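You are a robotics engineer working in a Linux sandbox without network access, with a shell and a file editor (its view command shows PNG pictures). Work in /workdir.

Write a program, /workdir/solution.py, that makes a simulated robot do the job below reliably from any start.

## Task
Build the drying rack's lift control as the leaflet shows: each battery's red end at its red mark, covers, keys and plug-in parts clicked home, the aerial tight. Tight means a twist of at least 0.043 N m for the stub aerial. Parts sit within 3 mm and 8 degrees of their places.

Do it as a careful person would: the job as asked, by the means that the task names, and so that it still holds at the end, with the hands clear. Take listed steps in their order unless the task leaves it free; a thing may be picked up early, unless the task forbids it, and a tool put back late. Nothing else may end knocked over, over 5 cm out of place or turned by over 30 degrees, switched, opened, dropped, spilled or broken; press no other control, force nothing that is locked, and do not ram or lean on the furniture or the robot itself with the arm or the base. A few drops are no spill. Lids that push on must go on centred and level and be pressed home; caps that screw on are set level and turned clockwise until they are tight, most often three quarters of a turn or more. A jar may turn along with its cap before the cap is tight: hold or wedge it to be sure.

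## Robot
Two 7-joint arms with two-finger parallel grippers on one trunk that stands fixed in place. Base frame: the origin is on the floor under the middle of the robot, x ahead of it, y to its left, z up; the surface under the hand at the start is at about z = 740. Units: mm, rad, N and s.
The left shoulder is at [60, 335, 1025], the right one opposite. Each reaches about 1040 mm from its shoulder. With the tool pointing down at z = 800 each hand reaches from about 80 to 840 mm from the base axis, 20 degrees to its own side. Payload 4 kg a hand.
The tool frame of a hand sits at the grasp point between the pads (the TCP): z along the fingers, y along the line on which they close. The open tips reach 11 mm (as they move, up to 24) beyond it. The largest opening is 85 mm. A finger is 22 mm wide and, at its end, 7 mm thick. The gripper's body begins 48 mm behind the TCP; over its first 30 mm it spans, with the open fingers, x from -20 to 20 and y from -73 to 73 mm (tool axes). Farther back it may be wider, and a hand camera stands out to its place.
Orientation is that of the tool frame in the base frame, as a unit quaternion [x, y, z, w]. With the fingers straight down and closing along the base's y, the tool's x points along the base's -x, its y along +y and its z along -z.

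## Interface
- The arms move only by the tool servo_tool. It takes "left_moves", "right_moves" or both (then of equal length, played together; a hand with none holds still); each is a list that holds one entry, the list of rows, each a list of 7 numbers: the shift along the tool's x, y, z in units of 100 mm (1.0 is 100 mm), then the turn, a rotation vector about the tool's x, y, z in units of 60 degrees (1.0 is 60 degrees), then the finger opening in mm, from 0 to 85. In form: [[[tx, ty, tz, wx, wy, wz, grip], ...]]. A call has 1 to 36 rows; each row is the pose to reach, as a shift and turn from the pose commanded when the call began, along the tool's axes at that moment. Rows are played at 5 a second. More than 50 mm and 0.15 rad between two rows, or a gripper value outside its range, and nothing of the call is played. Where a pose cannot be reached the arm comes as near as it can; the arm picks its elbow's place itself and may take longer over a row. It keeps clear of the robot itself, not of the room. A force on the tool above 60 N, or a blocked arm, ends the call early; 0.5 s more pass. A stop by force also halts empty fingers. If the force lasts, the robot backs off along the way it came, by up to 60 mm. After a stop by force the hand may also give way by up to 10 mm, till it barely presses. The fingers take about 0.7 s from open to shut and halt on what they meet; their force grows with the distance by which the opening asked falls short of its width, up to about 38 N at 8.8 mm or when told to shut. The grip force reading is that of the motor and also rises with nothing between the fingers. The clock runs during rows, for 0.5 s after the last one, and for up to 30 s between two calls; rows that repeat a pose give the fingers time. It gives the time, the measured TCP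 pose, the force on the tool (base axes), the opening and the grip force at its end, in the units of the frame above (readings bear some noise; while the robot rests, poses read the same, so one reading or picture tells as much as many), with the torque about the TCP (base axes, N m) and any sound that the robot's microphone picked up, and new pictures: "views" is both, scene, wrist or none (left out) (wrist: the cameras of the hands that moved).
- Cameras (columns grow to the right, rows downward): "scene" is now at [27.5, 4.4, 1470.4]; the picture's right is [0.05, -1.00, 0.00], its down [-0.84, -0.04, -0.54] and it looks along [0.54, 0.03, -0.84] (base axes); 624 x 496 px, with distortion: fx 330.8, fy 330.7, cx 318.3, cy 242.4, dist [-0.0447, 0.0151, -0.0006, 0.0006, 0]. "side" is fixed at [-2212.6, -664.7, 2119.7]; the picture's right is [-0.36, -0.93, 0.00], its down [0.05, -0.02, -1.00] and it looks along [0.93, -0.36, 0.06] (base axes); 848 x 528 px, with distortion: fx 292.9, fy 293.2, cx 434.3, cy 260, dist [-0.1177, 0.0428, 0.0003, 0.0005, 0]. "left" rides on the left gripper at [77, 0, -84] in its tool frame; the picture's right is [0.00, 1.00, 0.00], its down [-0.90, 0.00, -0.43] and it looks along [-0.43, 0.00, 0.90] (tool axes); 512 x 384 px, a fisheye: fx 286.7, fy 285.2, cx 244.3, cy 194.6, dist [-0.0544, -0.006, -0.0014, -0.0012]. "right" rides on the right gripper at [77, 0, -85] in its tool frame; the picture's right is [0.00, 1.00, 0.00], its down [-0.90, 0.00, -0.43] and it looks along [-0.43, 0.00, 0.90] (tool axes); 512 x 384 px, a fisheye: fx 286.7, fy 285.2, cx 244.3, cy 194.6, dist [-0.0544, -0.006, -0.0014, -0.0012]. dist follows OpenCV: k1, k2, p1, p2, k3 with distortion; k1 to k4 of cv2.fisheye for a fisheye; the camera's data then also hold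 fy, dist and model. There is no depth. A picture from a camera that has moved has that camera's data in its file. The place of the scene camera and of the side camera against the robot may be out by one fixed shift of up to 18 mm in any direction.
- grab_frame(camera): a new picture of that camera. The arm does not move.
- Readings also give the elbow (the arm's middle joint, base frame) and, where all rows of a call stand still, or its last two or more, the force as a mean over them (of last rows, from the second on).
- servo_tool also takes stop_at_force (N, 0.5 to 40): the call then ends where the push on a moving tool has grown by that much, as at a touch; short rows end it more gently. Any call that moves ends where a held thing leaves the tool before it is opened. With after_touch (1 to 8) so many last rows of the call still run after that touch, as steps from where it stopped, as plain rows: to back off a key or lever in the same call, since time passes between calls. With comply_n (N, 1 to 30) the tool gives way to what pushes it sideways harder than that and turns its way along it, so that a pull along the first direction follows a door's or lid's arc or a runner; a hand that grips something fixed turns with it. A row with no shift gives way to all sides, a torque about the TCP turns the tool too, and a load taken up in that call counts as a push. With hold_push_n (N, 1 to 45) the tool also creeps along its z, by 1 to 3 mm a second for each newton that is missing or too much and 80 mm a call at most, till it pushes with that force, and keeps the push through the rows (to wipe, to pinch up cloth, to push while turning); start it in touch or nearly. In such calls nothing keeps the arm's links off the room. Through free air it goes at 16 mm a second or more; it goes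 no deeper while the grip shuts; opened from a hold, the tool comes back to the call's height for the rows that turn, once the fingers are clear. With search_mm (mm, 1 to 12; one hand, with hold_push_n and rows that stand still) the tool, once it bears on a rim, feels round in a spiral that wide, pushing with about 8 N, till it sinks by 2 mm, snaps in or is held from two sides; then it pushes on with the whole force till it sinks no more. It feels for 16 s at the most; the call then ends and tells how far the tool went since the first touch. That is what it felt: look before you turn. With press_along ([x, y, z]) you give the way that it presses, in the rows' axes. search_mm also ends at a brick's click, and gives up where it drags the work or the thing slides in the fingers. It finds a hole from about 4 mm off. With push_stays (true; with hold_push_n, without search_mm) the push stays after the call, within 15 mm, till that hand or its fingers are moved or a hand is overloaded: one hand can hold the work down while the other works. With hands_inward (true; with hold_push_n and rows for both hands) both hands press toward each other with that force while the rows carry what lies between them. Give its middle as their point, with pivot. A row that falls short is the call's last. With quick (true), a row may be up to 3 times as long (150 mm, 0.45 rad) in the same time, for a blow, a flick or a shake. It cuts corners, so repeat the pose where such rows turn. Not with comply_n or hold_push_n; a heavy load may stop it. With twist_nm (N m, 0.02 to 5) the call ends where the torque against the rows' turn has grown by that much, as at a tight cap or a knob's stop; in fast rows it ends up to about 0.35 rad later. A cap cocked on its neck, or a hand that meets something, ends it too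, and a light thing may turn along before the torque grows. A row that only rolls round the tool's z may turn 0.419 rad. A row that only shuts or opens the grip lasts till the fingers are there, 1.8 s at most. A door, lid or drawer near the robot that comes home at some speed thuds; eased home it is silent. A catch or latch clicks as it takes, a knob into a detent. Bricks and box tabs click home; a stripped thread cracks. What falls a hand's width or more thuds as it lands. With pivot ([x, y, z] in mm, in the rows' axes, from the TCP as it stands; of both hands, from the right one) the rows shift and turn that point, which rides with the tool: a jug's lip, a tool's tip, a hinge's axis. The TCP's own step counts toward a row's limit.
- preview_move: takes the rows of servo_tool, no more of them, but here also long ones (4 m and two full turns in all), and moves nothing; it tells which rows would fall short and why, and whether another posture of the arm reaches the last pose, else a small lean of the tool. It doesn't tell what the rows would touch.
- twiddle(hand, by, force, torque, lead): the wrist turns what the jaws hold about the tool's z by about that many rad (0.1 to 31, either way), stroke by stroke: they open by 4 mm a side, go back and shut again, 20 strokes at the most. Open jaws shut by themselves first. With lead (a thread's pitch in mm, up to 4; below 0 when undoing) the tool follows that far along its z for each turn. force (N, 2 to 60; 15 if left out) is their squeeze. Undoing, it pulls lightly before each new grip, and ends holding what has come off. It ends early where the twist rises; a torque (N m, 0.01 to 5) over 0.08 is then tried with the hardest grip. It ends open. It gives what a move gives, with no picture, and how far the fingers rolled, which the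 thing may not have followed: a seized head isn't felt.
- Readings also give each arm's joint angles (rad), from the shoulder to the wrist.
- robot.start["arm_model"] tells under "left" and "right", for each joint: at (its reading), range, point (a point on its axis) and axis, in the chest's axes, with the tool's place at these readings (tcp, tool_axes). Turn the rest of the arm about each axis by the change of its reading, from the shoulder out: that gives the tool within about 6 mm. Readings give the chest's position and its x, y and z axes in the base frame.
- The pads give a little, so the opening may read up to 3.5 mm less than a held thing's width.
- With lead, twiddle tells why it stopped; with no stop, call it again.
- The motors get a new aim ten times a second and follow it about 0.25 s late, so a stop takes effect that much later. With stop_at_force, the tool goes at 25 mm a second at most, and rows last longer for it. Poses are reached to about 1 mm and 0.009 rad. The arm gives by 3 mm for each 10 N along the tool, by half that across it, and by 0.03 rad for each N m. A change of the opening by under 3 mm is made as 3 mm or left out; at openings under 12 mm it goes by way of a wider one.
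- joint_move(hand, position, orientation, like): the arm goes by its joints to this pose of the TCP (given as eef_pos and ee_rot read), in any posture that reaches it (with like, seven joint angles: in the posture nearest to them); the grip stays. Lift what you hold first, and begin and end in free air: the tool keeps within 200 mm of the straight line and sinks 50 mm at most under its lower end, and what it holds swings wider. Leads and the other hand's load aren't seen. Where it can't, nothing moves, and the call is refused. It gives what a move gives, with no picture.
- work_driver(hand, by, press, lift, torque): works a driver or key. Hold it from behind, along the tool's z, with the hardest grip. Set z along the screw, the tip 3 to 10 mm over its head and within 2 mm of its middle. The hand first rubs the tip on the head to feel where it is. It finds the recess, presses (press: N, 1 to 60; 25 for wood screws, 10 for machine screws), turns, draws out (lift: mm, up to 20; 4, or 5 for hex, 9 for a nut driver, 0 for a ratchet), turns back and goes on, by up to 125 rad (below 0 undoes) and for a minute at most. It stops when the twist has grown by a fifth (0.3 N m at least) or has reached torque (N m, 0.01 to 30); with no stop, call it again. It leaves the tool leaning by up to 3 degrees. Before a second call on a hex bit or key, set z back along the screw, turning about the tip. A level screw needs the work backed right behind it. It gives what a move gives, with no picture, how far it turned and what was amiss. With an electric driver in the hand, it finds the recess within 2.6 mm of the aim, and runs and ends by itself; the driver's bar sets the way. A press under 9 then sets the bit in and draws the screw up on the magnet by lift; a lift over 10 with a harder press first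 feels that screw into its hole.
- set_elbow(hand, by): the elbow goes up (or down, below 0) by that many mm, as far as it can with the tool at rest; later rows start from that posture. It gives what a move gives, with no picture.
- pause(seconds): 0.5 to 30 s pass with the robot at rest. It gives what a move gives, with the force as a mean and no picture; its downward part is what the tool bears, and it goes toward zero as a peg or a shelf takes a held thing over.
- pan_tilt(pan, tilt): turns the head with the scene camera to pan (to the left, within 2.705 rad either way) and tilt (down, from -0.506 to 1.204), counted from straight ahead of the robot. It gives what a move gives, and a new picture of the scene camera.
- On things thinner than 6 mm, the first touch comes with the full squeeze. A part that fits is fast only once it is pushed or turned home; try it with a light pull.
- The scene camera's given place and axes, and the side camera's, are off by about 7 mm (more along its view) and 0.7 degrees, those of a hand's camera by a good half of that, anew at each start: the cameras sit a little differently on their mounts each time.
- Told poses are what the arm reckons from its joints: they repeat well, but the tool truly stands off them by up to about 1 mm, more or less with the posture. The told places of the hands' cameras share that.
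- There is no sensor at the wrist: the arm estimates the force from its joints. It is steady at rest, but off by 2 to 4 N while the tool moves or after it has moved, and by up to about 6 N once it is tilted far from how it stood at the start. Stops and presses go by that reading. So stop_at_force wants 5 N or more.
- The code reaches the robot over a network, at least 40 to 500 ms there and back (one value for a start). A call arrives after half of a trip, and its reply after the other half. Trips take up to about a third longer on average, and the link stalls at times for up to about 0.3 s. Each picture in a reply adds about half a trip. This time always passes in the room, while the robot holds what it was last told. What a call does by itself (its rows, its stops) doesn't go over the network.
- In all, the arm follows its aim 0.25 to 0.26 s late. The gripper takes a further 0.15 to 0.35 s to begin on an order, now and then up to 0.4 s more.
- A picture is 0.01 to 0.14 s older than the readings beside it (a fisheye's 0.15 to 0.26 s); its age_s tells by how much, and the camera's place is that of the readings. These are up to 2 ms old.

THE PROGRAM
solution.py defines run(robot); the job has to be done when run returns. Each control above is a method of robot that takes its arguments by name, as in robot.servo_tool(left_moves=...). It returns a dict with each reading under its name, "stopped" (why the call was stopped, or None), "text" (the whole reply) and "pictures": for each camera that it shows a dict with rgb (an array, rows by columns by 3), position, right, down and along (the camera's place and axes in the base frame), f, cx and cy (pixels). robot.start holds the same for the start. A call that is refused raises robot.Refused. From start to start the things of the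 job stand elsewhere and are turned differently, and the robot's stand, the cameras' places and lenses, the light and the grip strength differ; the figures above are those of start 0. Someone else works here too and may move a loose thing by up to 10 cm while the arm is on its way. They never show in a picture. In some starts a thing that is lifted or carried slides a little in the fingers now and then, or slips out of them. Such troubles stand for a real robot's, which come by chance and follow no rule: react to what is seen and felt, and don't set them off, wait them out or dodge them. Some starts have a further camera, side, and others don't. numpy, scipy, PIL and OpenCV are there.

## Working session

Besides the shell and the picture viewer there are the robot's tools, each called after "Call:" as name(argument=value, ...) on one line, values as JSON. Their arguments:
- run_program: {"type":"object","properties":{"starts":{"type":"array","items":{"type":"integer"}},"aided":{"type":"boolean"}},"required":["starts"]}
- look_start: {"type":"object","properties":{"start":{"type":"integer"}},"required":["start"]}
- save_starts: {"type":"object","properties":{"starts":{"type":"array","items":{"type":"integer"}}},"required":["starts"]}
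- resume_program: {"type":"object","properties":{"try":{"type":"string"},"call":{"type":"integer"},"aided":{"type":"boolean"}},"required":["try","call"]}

Start 0 reads:
clock: 0.0
left_eef_pos: [522.7, 149.7, 1019.7]
left_ee_rot: [-0.001, 1.0, 0.001, -0.001]
left_contact_force: [0.0, 0.0, 0.0]
left_moment: [0.0, 0.0, 0.0]
left_grip_width: 85.2
left_finger_force: 0.0
left_joint angles: [-0.023, 0.562, -0.689, 1.311, 0.353, 1.393, 2.489]
left_elbow: [280.0, 342.0, 1382.8]
right_eef_pos: [495.9, -221.8, 1004.6]
right_ee_rot: [0.0, 1.0, 0.0, 0.0]
right_contact_force: [0.0, 0.0, 0.0]
right_moment: [0.0, 0.0, 0.0]
right_grip_width: 85.2
right_finger_force: 0.0
right_joint angles: [-0.319, 0.515, -0.887, 1.511, 0.407, 1.309, 2.531]
right_elbow: [250.0, -401.2, 1393.0]
chest position: [0.2, 0.0, 1024.9]
chest axes: [[1.0, 0.0, 0.0], [0.0, 1.0, 0.0], [0.0, 0.0, 1.0]]
head pan, tilt: [0.054, 1.002]
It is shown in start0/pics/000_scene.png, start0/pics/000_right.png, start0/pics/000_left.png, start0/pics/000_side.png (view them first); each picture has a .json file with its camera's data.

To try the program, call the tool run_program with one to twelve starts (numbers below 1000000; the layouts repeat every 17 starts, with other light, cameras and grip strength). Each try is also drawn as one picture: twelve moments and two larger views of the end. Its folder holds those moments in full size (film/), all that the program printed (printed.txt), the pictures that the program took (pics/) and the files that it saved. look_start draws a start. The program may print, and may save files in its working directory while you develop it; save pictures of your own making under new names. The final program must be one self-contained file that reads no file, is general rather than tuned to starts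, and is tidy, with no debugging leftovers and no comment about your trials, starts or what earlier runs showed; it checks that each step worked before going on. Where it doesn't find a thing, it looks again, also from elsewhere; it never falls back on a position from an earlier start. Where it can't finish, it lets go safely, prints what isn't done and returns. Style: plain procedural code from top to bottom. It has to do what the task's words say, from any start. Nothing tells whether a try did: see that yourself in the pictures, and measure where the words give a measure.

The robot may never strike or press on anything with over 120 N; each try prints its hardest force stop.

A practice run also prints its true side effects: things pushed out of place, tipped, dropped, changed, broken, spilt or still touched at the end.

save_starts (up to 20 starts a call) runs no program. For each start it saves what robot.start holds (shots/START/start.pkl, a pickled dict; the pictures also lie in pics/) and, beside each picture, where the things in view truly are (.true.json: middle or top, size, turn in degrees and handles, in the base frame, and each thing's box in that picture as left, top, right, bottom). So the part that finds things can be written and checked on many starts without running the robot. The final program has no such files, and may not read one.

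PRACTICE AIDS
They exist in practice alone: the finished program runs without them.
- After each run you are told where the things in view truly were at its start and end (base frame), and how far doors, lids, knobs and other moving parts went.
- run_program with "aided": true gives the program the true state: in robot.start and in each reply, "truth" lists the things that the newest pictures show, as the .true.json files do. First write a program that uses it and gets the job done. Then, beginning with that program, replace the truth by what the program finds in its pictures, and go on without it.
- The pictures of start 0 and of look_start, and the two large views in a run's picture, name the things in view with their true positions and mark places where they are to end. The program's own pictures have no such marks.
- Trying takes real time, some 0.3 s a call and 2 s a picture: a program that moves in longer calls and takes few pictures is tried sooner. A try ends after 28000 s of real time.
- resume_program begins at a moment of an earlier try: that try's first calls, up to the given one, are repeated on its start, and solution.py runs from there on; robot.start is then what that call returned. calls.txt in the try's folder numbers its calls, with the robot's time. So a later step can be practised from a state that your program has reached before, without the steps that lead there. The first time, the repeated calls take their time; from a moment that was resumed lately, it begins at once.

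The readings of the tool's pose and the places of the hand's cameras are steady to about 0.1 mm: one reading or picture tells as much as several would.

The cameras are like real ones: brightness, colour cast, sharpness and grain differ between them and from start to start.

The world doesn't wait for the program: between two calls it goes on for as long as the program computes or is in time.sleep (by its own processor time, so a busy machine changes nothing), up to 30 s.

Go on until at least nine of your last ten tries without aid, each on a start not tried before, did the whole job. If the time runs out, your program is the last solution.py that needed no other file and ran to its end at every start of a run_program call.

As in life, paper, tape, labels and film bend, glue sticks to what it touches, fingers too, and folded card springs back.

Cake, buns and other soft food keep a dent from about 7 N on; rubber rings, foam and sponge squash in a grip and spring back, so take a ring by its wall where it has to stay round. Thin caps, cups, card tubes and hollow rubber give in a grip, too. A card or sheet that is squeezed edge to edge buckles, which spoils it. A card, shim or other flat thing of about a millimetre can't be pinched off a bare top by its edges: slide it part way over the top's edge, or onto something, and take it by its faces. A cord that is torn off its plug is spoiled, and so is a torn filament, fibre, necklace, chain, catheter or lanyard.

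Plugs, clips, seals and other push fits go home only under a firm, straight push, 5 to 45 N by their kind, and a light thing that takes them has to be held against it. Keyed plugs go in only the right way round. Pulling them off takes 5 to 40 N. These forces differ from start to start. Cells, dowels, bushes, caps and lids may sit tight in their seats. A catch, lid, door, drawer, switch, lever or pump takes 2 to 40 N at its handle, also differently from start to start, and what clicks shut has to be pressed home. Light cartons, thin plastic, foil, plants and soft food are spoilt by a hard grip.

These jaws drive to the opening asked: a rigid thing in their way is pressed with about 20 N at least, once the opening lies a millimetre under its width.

```bash
cd /workdir; ls -laR . | head -50; cat start0/pics/*.json | head -150; nproc; free -g; python3 -V
```

```text
.:
total 16
drwxr-xr-x  4 agent agent 4096 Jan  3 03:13 .
drwxr-xr-x 22 root  root  4096 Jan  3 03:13 ..
drwxr-xr-x  2 agent agent 4096 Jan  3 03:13 pics
drwxr-xr-x  3 agent agent 4096 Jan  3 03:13 start0

./pics:
total 8
drwxr-xr-x 2 agent agent 4096 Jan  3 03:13 .
drwxr-xr-x 4 agent agent 4096 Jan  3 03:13 ..

./start0:
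total 12
drwxr-xr-x 3 agent agent 4096 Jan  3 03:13 .
drwxr-xr-x 4 agent agent 4096 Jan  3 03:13 ..
drwxr-xr-x 2 agent agent 4096 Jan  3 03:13 pics

./start0/pics:
total 1532
drwxr-xr-x 2 agent agent   4096 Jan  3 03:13 .
drwxr-xr-x 3 agent agent   4096 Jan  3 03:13 ..
-rw-r--r-- 1 agent agent    271 Jan  1  1970 000_left.json
-rw-r--r-- 1 agent agent 301587 Jan  1  1970 000_left.png
-rw-r--r-- 1 agent agent    271 Jan  1  1970 000_right.json
-rw-r--r-- 1 agent agent 304861 Jan  1  1970 000_right.png
-rw-r--r-- 1 agent agent    272 Jan  1  1970 000_scene.json
-rw-r--r-- 1 agent agent 383093 Jan  1  1970 000_scene.png
-rw-r--r-- 1 agent agent    277 Jan  1  1970 000_side.json
-rw-r--r-- 1 agent agent 546825 Jan  1  1970 000_side.png
{"position": [445.8, 149.7, 1103.7], "right": [-0.0032, 1.0, 0.0004], "down": [0.9036, 0.0027, 0.4285], "along": [0.4285, 0.0018, -0.9036], "f": 286.7, "cx": 244.3, "cy": 194.6, "fy": 285.2, "dist": [-0.0544, -0.006, -0.0014, -0.0012], "model": "fisheye", "age_s": 0.216}{"position": [419.5, -221.8, 1088.8], "right": [-0.0017, 1.0, -0.0008], "down": [0.9032, 0.0018, 0.4291], "along": [0.4291, -0.0, -0.9032], "f": 286.7, "cx": 244.3, "cy": 194.6, "fy": 285.2, "dist": [-0.0544, -0.006, -0.0014, -0.0012], "model": "fisheye", "age_s": 0.236}{"position": [27.5, 4.4, 1470.4], "right": [0.0533, -0.9986, 0.0], "down": [-0.8416, -0.0449, -0.5383], "along": [0.5375, 0.0287, -0.8428], "f": 330.8, "cx": 318.3, "cy": 242.4, "fy": 330.7, "dist": [-0.0447, 0.0151, -0.0006, 0.0006, 0], "model": "radial", "age_s": 0.048}{"position": [-2212.6, -664.7, 2119.7], "right": [-0.3619, -0.9322, 0.0], "down": [0.0548, -0.0213, -0.9983], "along": [0.9306, -0.3612, 0.0588], "f": 292.9, "cx": 434.3, "cy": 260.0, "fy": 293.2, "dist": [-0.1177, 0.0428, 0.0003, 0.0005, 0], "model":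 "radial", "age_s": 0.033}2
               total        used        free      shared  buff/cache   available
Mem:               3           0           3           0           0           3
Swap:              0           0           0
Python 3.13.15
```

View /workdir/start0/pics/000_scene.png

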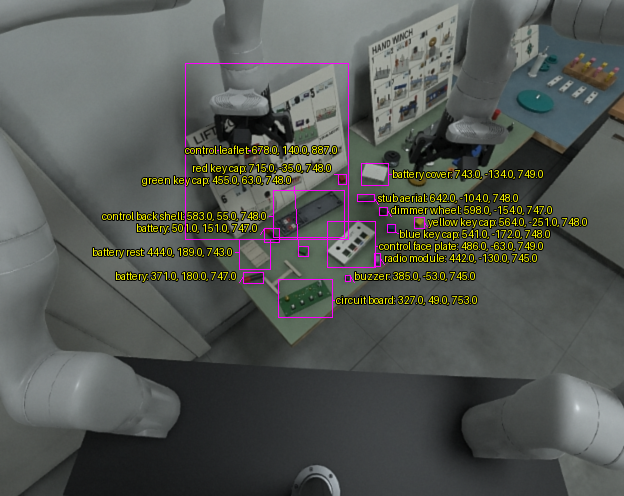

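View /workdir/start0/pics/000_right.png

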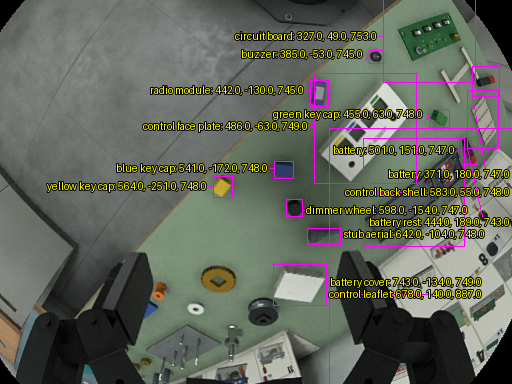

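View /workdir/start0/pics/000_left.png

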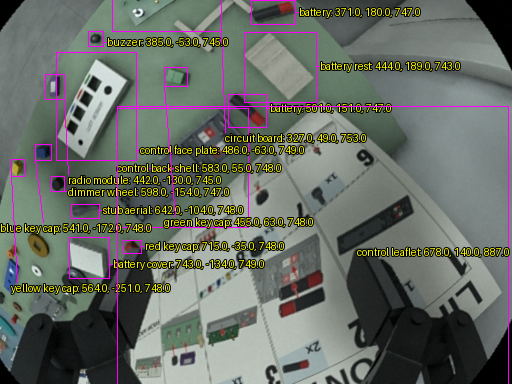

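View /workdir/start0/pics/000_side.png

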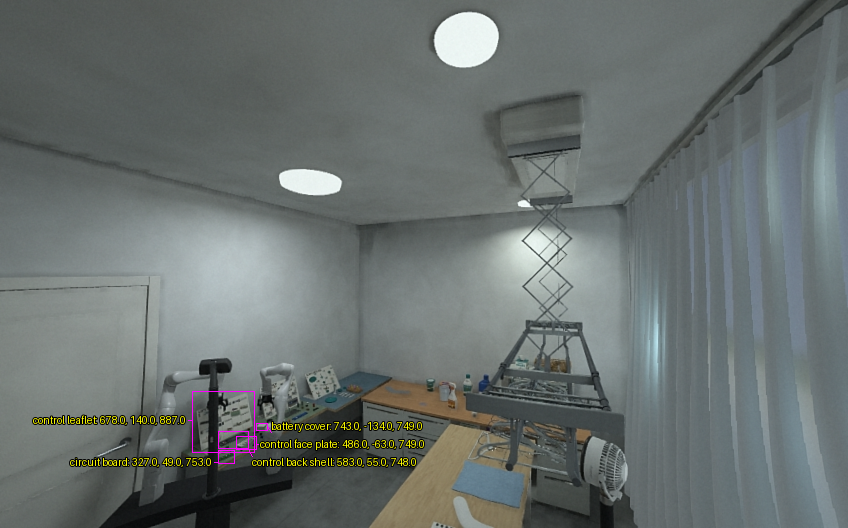

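Call:
save_starts(starts=[0,1,2,3,4,5,6,7,8,9,10,11,12,13,14,15,16])

```text
shots/0: start.pkl, pics/000_scene.true.json, pics/000_right.true.json, pics/000_left.true.json, pics/000_side.true.json
shots/1: start.pkl, pics/000_scene.true.json, pics/000_right.true.json, pics/000_left.true.json
shots/2: start.pkl, pics/000_scene.true.json, pics/000_right.true.json, pics/000_left.true.json
shots/3: start.pkl, pics/000_scene.true.json, pics/000_right.true.json, pics/000_left.true.json, pics/000_side.true.json
shots/4: start.pkl, pics/000_scene.true.json, pics/000_right.true.json, pics/000_left.true.json
shots/5: start.pkl, pics/000_scene.true.json, pics/000_right.true.json, pics/000_left.true.json, pics/000_side.true.json
shots/6: start.pkl, pics/000_scene.true.json, pics/000_right.true.json, pics/000_left.true.json
shots/7: start.pkl, pics/000_scene.true.json, pics/000_right.true.json, pics/000_left.true.json
shots/8: start.pkl, pics/000_scene.true.json, pics/000_right.true.json, pics/000_left.true.json
shots/9: start.pkl, pics/000_scene.true.json, pics/000_right.true.json, pics/000_left.true.json
shots/10: start.pkl, pics/000_scene.true.json, pics/000_right.true.json, pics/000_left.true.json
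shots/11: start.pkl, pics/000_scene.true.json, pics/000_right.true.json, pics/000_left.true.json
shots/12: start.pkl, pics/000_scene.true.json, pics/000_right.true.json, pics/000_left.true.json
shots/13: start.pkl, pics/000_scene.true.json, pics/000_right.true.json, pics/000_left.true.json
shots/14: start.pkl, pics/000_scene.true.json, pics/000_right.true.json, pics/000_left.true.json, pics/000_side.true.json
shots/15: start.pkl, pics/000_scene.true.json, pics/000_right.true.json, pics/000_left.true.json, pics/000_side.true.json
shots/16: start.pkl, pics/000_scene.true.json, pics/000_right.true.json, pics/000_left.true.json, pics/000_side.true.json
```

```bash
cd /workdir; ls shots/0/pics; cat shots/0/pics/000_scene.true.json; python3 -c "
import pickle
d=pickle.load(open('shots/0/start.pkl','rb'))
for k,v in d.items():
    if k=='pictures':
        for c,p in v.items(): print(c,{a:(b if a!='rgb' else b.shape) for a,b in p.items()})
    else: print(k,v)
"; pip list 2>/dev/null; which gcc g++ cc
```

```text
000_left.json
000_left.png
000_left.true.json
000_right.json
000_right.png
000_right.true.json
000_scene.json
000_scene.png
000_scene.true.json
000_side.json
000_side.png
000_side.true.json
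{"time_s": 0.0, "things": [{"name": "control back shell", "centre": [583.0, 55.0, 748.0], "size": [200.0, 58.0, 17.0], "yaw": -52.0, "tilt": 0, "foot_top_z": [740.0, 757.0], "box": [273, 190, 344, 237]}, {"name": "battery", "centre": [371.0, 180.0, 747.0], "size": [50.0, 14.0, 14.0], "yaw": 112.0, "tilt": 135, "foot_top_z": [737.0, 757.0], "box": [243, 272, 263, 283]}, {"name": "battery", "centre": [501.0, 151.0, 747.0], "size": [50.0, 14.0, 14.0], "yaw": 48.0, "tilt": 0, "foot_top_z": [740.0, 754.0], "box": [264, 228, 279, 242]}, {"name": "circuit board", "centre": [327.0, 49.0, 753.0], "size": [122.0, 49.0, 26.0], "yaw": -59.0, "tilt": 0, "foot_top_z": [740.0, 766.0], "box": [278, 279, 332, 317]}, {"name": "radio module", "centre": [442.0, -130.0, 745.0], "size": [30.0, 14.0, 10.0], "yaw": -6.0, "tilt": 0, "foot_top_z": [740.0, 749.0], "box": [374, 253, 380, 266]}, {"name": "buzzer", "centre": [385.0, -53.0, 745.0], "size": [14.0, 14.0, 10.0], "yaw": 7.0, "tilt": 0, "foot_top_z": [740.0, 750.0], "box": [345, 275, 350, 281]}, {"name": "control face plate", "centre": [486.0, -63.0, 749.0], "size": [130.0, 58.0, 18.0], "yaw": -39.0, "tilt": 0, "foot_top_z": [740.0, 757.0], "box": [327, 221, 375, 267]}, {"name": "battery cover", "centre": [743.0, -134.0, 749.0], "size": [69.0, 58.0, 18.0], "yaw": 75.0, "tilt": 0, "foot_top_z": [740.0, 757.0], "box": [361, 163, 388, 185]}, {"name": "dimmer wheel", "centre": [598.0, -154.0, 747.0], "size": [20.0, 20.0, 15.0], "yaw": 104.0, "tilt": 0, "foot_top_z": [740.0, 755.0], "box": [379, 207, 387, 215]}, {"name": "stub aerial", "centre": [642.0, -104.0, 748.0], "size": [19.0, 19.0, 48.0], "yaw": 97.0, "tilt": 99, "foot_top_z": [734.0, 761.0], "box": [357, 194, 374, 201]}, {"name": "green key cap", "centre": [455.0, 63.0, 748.0], "size":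 [16.0, 16.0, 21.0], "yaw": 70.0, "tilt": 90, "foot_top_z": [740.0, 756.0], "box": [298, 246, 308, 256]}, {"name": "red key cap", "centre": [715.0, -35.0, 748.0], "size": [16.0, 16.0, 21.0], "yaw": 31.0, "tilt": 90, "foot_top_z": [740.0, 756.0], "box": [338, 174, 346, 184]}, {"name": "blue key cap", "centre": [541.0, -172.0, 748.0], "size": [16.0, 16.0, 21.0], "yaw": -97.0, "tilt": 90, "foot_top_z": [740.0, 756.0], "box": [387, 224, 395, 232]}, {"name": "yellow key cap", "centre": [564.0, -251.0, 748.0], "size": [16.0, 16.0, 21.0], "yaw": -38.0, "tilt": 90, "foot_top_z": [740.0, 756.0], "box": [414, 217, 424, 228]}, {"name": "control leaflet", "centre": [678.0, 140.0, 887.0], "size": [420.0, 126.0, 293.0], "yaw": -45.0, "tilt": 0, "foot_top_z": [740.0, 1033.0], "box": [185, 63, 348, 239]}, {"name": "battery rest", "centre": [444.0, 189.0, 743.0], "size": [44.0, 80.0, 7.0], "yaw": -45.0, "tilt": 0, "foot_top_z": [740.0, 747.0], "box": [239, 239, 270, 269]}]}stopped None
text clock: 0.0
left_eef_pos: [522.7, 149.7, 1019.7]
left_ee_rot: [-0.001, 1.0, 0.001, -0.001]
left_contact_force: [0.0, 0.0, 0.0]
left_moment: [0.0, 0.0, 0.0]
left_grip_width: 85.2
left_finger_force: 0.0
left_joint angles: [-0.023, 0.562, -0.689, 1.311, 0.353, 1.393, 2.489]
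left_elbow: [280.0, 342.0, 1382.8]
right_eef_pos: [495.9, -221.8, 1004.6]
right_ee_rot: [0.0, 1.0, 0.0, 0.0]
right_contact_force: [0.0, 0.0, 0.0]
right_moment: [0.0, 0.0, 0.0]
right_grip_width: 85.2
right_finger_force: 0.0
right_joint angles: [-0.319, 0.515, -0.887, 1.511, 0.407, 1.309, 2.531]
right_elbow: [250.0, -401.2, 1393.0]
chest position: [0.2, 0.0, 1024.9]
chest axes: [[1.0, 0.0, 0.0], [0.0, 1.0, 0.0], [0.0, 0.0, 1.0]]
head pan, tilt: [0.054, 1.002]
clock 0.0
left_eef_pos [522.7, 149.7, 1019.7]
left_ee_rot [-0.001, 1.0, 0.001, -0.001]
left_contact_force [0.0, 0.0, 0.0]
left_moment [0.0, 0.0, 0.0]
left_grip_width 85.2
left_finger_force 0.0
left_joint angles [-0.023, 0.562, -0.689, 1.311, 0.353, 1.393, 2.489]
left_elbow [280.0, 342.0, 1382.8]
right_eef_pos [495.9, -221.8, 1004.6]
right_ee_rot [0.0, 1.0, 0.0, 0.0]
right_contact_force [0.0, 0.0, 0.0]
right_moment [0.0, 0.0, 0.0]
right_grip_width 85.2
right_finger_force 0.0
right_joint angles [-0.319, 0.515, -0.887, 1.511, 0.407, 1.309, 2.531]
right_elbow [250.0, -401.2, 1393.0]
chest position [0.2, 0.0, 1024.9]
chest axes [[1.0, 0.0, 0.0], [0.0, 1.0, 0.0], [0.0, 0.0, 1.0]]
head pan, tilt [0.054, 1.002]
scene {'position': array([  27.5,    4.4, 1470.4]), 'right': array([ 0.0533, -0.9986,  0.    ]), 'down': array([-0.8416, -0.0449, -0.5383]), 'along': array([ 0.5375,  0.0287, -0.8428]), 'f': 330.8, 'cx': 318.3, 'cy': 242.4, 'fy': 330.7, 'dist': array([-0.0447,  0.0151, -0.0006,  0.0006,  0.    ]), 'model': 'radial', 'age_s': 0.048, 'rgb': (496, 624, 3)}
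right {'position': array([ 419.5, -221.8, 1088.8]), 'right': array([-1.7e-03,  1.0e+00, -8.0e-04]), 'down': array([0.9032, 0.0018, 0.4291]), 'along': array([ 0.4291, -0.    , -0.9032]), 'f': 286.7, 'cx': 244.3, 'cy': 194.6, 'fy': 285.2, 'dist': array([-0.0544, -0.006 , -0.0014, -0.0012]), 'model': 'fisheye', 'age_s': 0.236, 'rgb': (384, 512, 3)}
left {'position': array([ 445.8,  149.7, 1103.7]), 'right': array([-3.2e-03,  1.0e+00,  4.0e-04]), 'down': array([0.9036, 0.0027, 0.4285]), 'along': array([ 0.4285,  0.0018, -0.9036]), 'f': 286.7, 'cx': 244.3, 'cy': 194.6, 'fy': 285.2, 'dist': array([-0.0544, -0.006 , -0.0014, -0.0012]), 'model': 'fisheye', 'age_s': 0.216, 'rgb': (384, 512, 3)}
side {'position': array([-2212.6,  -664.7,  2119.7]), 'right': array([-0.3619, -0.9322,  0.    ]), 'down': array([ 0.0548, -0.0213, -0.9983]), 'along': array([ 0.9306, -0.3612,  0.0588]), 'f': 292.9, 'cx': 434.3, 'cy': 260.0, 'fy': 293.2, 'dist': array([-0.1177,  0.0428,  0.0003,  0.0005,  0.    ]), 'model': 'radial', 'age_s': 0.033, 'rgb': (528, 848, 3)}
arm_model {'left': {'at': [-0.02356, 0.56182, -0.6901, 1.30987, 0.35238, 1.39277, 2.48866], 'range': [[-3.05433, 3.05433], [-2.19911, 2.19911], [-3.05433, 3.05433], [0.03491, 2.53073], [-3.05433, 3.05433], [-2.04204, 2.04204], [-3.05433, 3.05433]], 'point': [[60.0, 330.0, -128.4], [59.9, 335.4, 0.0], [171.8, 344.4, 178.0], [280.5, 342.0, 358.3], [440.2, 212.6, 323.2], [523.0, 149.3, 304.3], [522.7, 149.4, 136.8]], 'axis': [[0.0, 0.0, -1.0], [-0.0235, 0.9997, 0.0], [0.5326, 0.0125, 0.8463], [0.5204, 0.7837, -0.3391], [0.7823, -0.5968, -0.1786], [0.6066, 0.795, 0.0005], [-0.0009, 0.0013, -1.0]], 'slides': [False, False, False, False, False, False, False], 'tcp': [522.6, 149.5, -5.2], 'tool_axes': [[-1.0, -0.0012, 0.0009], [-0.0012, 1.0, 0.0013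], [-0.0009, 0.0013, -1.0]]}, 'right': {'at': [-0.31957, 0.51574, -0.88733, 1.5118, 0.40684, 1.30847, 2.53108], 'range': [[-3.05433, 3.05433], [-2.19911, 2.19911], [-3.05433, 3.05433], [0.03491, 2.53073], [-3.05433, 3.05433], [-2.04204, 2.04204], [-3.05433, 3.05433]], 'point': [[60.0, -330.0, -128.4], [58.3, -335.1, 0.0], [154.8, -373.8, 183.0], [250.5, -401.2, 368.5], [412.6, -280.7, 316.8], [496.3, -221.9, 289.3], [496.2, -221.7, 121.8]], 'axis': [[0.0, 0.0, 1.0], [0.3142, 0.9494, 0.0], [-0.4682, 0.155, -0.8699], [-0.442, 0.8114, 0.3824], [-0.7914, -0.5534, 0.2596], [-0.573, 0.8195, 0.0003], [0.0005, -0.0001, 1.0]], 'slides': [False, False, False, False, False, False, False], 'tcp': [496.1, -221.7, -20.2], 'tool_axes': [[-1.0, 0.0004, 0.0005], [0.0004, 1.0, 0.0001], [-0.0005, 0.0001, -1.0]]}}which: no gcc in (/usr/local/sbin:/usr/local/bin:/usr/sbin:/usr/bin:/sbin:/bin)
which: no g++ in (/usr/local/sbin:/usr/local/bin:/usr/sbin:/usr/bin:/sbin:/bin)
which: no cc in (/usr/local/sbin:/usr/local/bin:/usr/sbin:/usr/bin:/sbin:/bin)
```

```bash
cd /workdir; python3 -c "
import numpy, scipy, cv2, PIL; print(numpy.__version__, scipy.__version__, cv2.__version__, PIL.__version__)
import pkgutil; print([m.name for m in pkgutil.iter_modules() if 'site-packages' in str(m.module_finder)])
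"
python3 -c "
import cv2,numpy as np
ims=[cv2.imread(f'shots/{i}/pics/000_scene.png') for i in range(17)]
for k in range(3):
    s=ims[k*6:k*6+6]
    while len(s)<6: s.append(s[0]*0)
    cv2.imwrite(f'/tmp/m{k}.png',np.vstack([np.hstack(s[:3]),np.hstack(s[3:])]))
"
python3 -c "
import json
for i in range(17):
    T={}
    for c in ['scene','left','right']:
        for t in json.load(open(f'shots/{i}/pics/000_{c}.true.json'))['things']:
            T[(t['name'],tuple(t['centre']))]=t
    print('start',i)
    for k in sorted(T):
        t=T[k]; print('  ',t['name'],[int(x) for x in t['centre']],[int(x) for x in t['size']],int(t['yaw']),t['tilt'])
" > /tmp/all.txt; head -90 /tmp/all.txt
```

```text
2.3.5 1.16.1 4.12.0 12.3.0
['OpenGL', 'PIL', 'absl', 'etils', 'fsspec', 'glfw', 'importlib_resources', 'mujoco', 'numpy', 'scipy', 'typing_extensions', 'zipp']
start 0
   battery [371, 180, 747] [50, 14, 14] 112 135
   battery [501, 151, 747] [50, 14, 14] 48 0
   battery cover [743, -134, 749] [69, 58, 18] 75 0
   battery rest [444, 189, 743] [44, 80, 7] -45 0
   blue key cap [541, -172, 748] [16, 16, 21] -97 90
   buzzer [385, -53, 745] [14, 14, 10] 7 0
   circuit board [327, 49, 753] [122, 49, 26] -59 0
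   control back shell [583, 55, 748] [200, 58, 17] -52 0
   control face plate [486, -63, 749] [130, 58, 18] -39 0
   control leaflet [678, 140, 887] [420, 126, 293] -45 0
   dimmer wheel [598, -154, 747] [20, 20, 15] 104 0
   green key cap [455, 63, 748] [16, 16, 21] 70 90
   radio module [442, -130, 745] [30, 14, 10] -6 0
   red key cap [715, -35, 748] [16, 16, 21] 31 90
   stub aerial [642, -104, 748] [19, 19, 48] 97 99
   yellow key cap [564, -251, 748] [16, 16, 21] -38 90
start 1
   battery [337, 222, 747] [50, 14, 14] 38 0
   battery [470, 192, 747] [50, 14, 14] -147 0
   battery cover [667, -123, 749] [69, 58, 18] -36 0
   battery rest [408, 225, 743] [44, 80, 7] -45 0
   blue key cap [799, -67, 748] [16, 16, 21] 127 90
   buzzer [432, 160, 745] [14, 14, 10] -48 0
   circuit board [281, 107, 753] [122, 49, 26] -151 0
   control back shell [527, 60, 748] [200, 58, 17] -45 0
   control face plate [527, -127, 749] [130, 58, 18] -56 0
   control leaflet [642, 176, 887] [420, 126, 293] -45 0
   dimmer wheel [601, 77, 747] [20, 20, 15] -34 0
   green key cap [407, 61, 748] [16, 16, 21] -160 90
   radio module [476, -4, 745] [30, 14, 10] -79 0
   red key cap [694, -47, 748] [16, 16, 21] 167 90
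   stub aerial [650, -19, 748] [19, 19, 48] 46 99
   yellow key cap [612, -240, 748] [16, 16, 21] 3 90
start 2
   battery [381, 192, 747] [50, 14, 14] 88 0
   battery [513, 86, 747] [50, 14, 14] -31 0
   battery cover [700, -112, 749] [69, 58, 18] -49 0
   battery rest [408, 154, 743] [44, 80, 7] -45 0
   blue key cap [460, 84, 748] [16, 16, 21] -130 90
   buzzer [289, 120, 745] [14, 14, 10] -54 0
   circuit board [365, -42, 753] [122, 49, 26] -118 0
   control back shell [535, -33, 748] [200, 58, 17] -47 0
   control face plate [459, -147, 749] [130, 58, 18] 170 0
   control leaflet [618, 131, 887] [420, 126, 293] -45 0
   dimmer wheel [624, -332, 747] [20, 20, 15] -146 0
   green key cap [616, -6, 748] [16, 16, 21] 53 90
   radio module [226, 34, 745] [30, 14, 10] -9 0
   red key cap [838, -79, 748] [16, 16, 21] -158 90
   stub aerial [677, -185, 748] [19, 19, 48] 107 99
   yellow key cap [618, -197, 748] [16, 16, 21] -9 90
start 3
   battery [513, 228, 751] [50, 14, 14] -101 0
   battery [570, 246, 751] [50, 14, 14] -143 16
   battery cover [548, -156, 749] [69, 58, 18] 96 0
   battery rest [535, 223, 743] [44, 80, 7] -101 0
   blue key cap [584, 165, 748] [16, 16, 21] -105 90
   board rest [445, 210, 744] [78, 60, 8] -90 0
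   buzzer [364, 173, 745] [14, 14, 10] 93 0
   circuit board [376, 228, 758] [122, 49, 26] 52 14
   control back shell [515, 20, 748] [200, 58, 17] -90 0
   control face plate [376, -86, 749] [130, 58, 18] -67 0
   dimmer wheel [445, 135, 747] [20, 20, 15] -156 0
   green key cap [573, -84, 748] [16, 16, 21] 169 90
   radio module [439, 86, 745] [30, 14, 10] -160 0
   red key cap [456, -107, 748] [16, 16, 21] -64 90
   stub aerial [499, -234, 748] [19, 19, 48] -27 99
   yellow key cap [353, -216, 748] [16, 16, 21] -63 90
start 4
   battery [523, 158, 751] [50, 14, 14] -37 0
   battery [550, 193, 751] [50, 14, 14] -37 0
   battery cover [795, -163, 749] [69, 58, 18] -156 0
   battery rest [537, 175, 743] [44, 80, 7] -37 0
   blue key cap [503, -161, 748] [16, 16, 21] 4 90
   board rest [414, 74, 744] [78, 60, 8] -45 0
   buzzer [470, 198, 745] [14, 14, 10] 57 0
   circuit board [418, 55, 760] [122, 49, 26] -115 5
   control back shell [616, 8, 748] [200, 58, 17] -46 0
   control face plate [555, -97, 749] [130, 58, 18] 119 0
   dimmer wheel [694, -109, 747] [20, 20, 15] -55 0
   green key cap [720, -218, 748] [16, 16, 21] -113 90
   radio module [344, 109, 745] [30, 14, 10] 22 0
   red key cap [464, -22, 748] [16, 16, 21] -122 90
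   stub aerial [667, -180, 748] [19, 19, 48] -80 99
   yellow key cap [667, -322, 748] [16, 16, 21] 60 90
start 5
   battery [378, 130, 751] [50, 14, 14] -41 0
   battery [469, 122, 747] [50, 14, 14] 118 0
   battery cover [681, -147, 749] [69, 58, 18] 86 0
   battery rest [393, 147, 743] [44, 80, 7] -41 0
```

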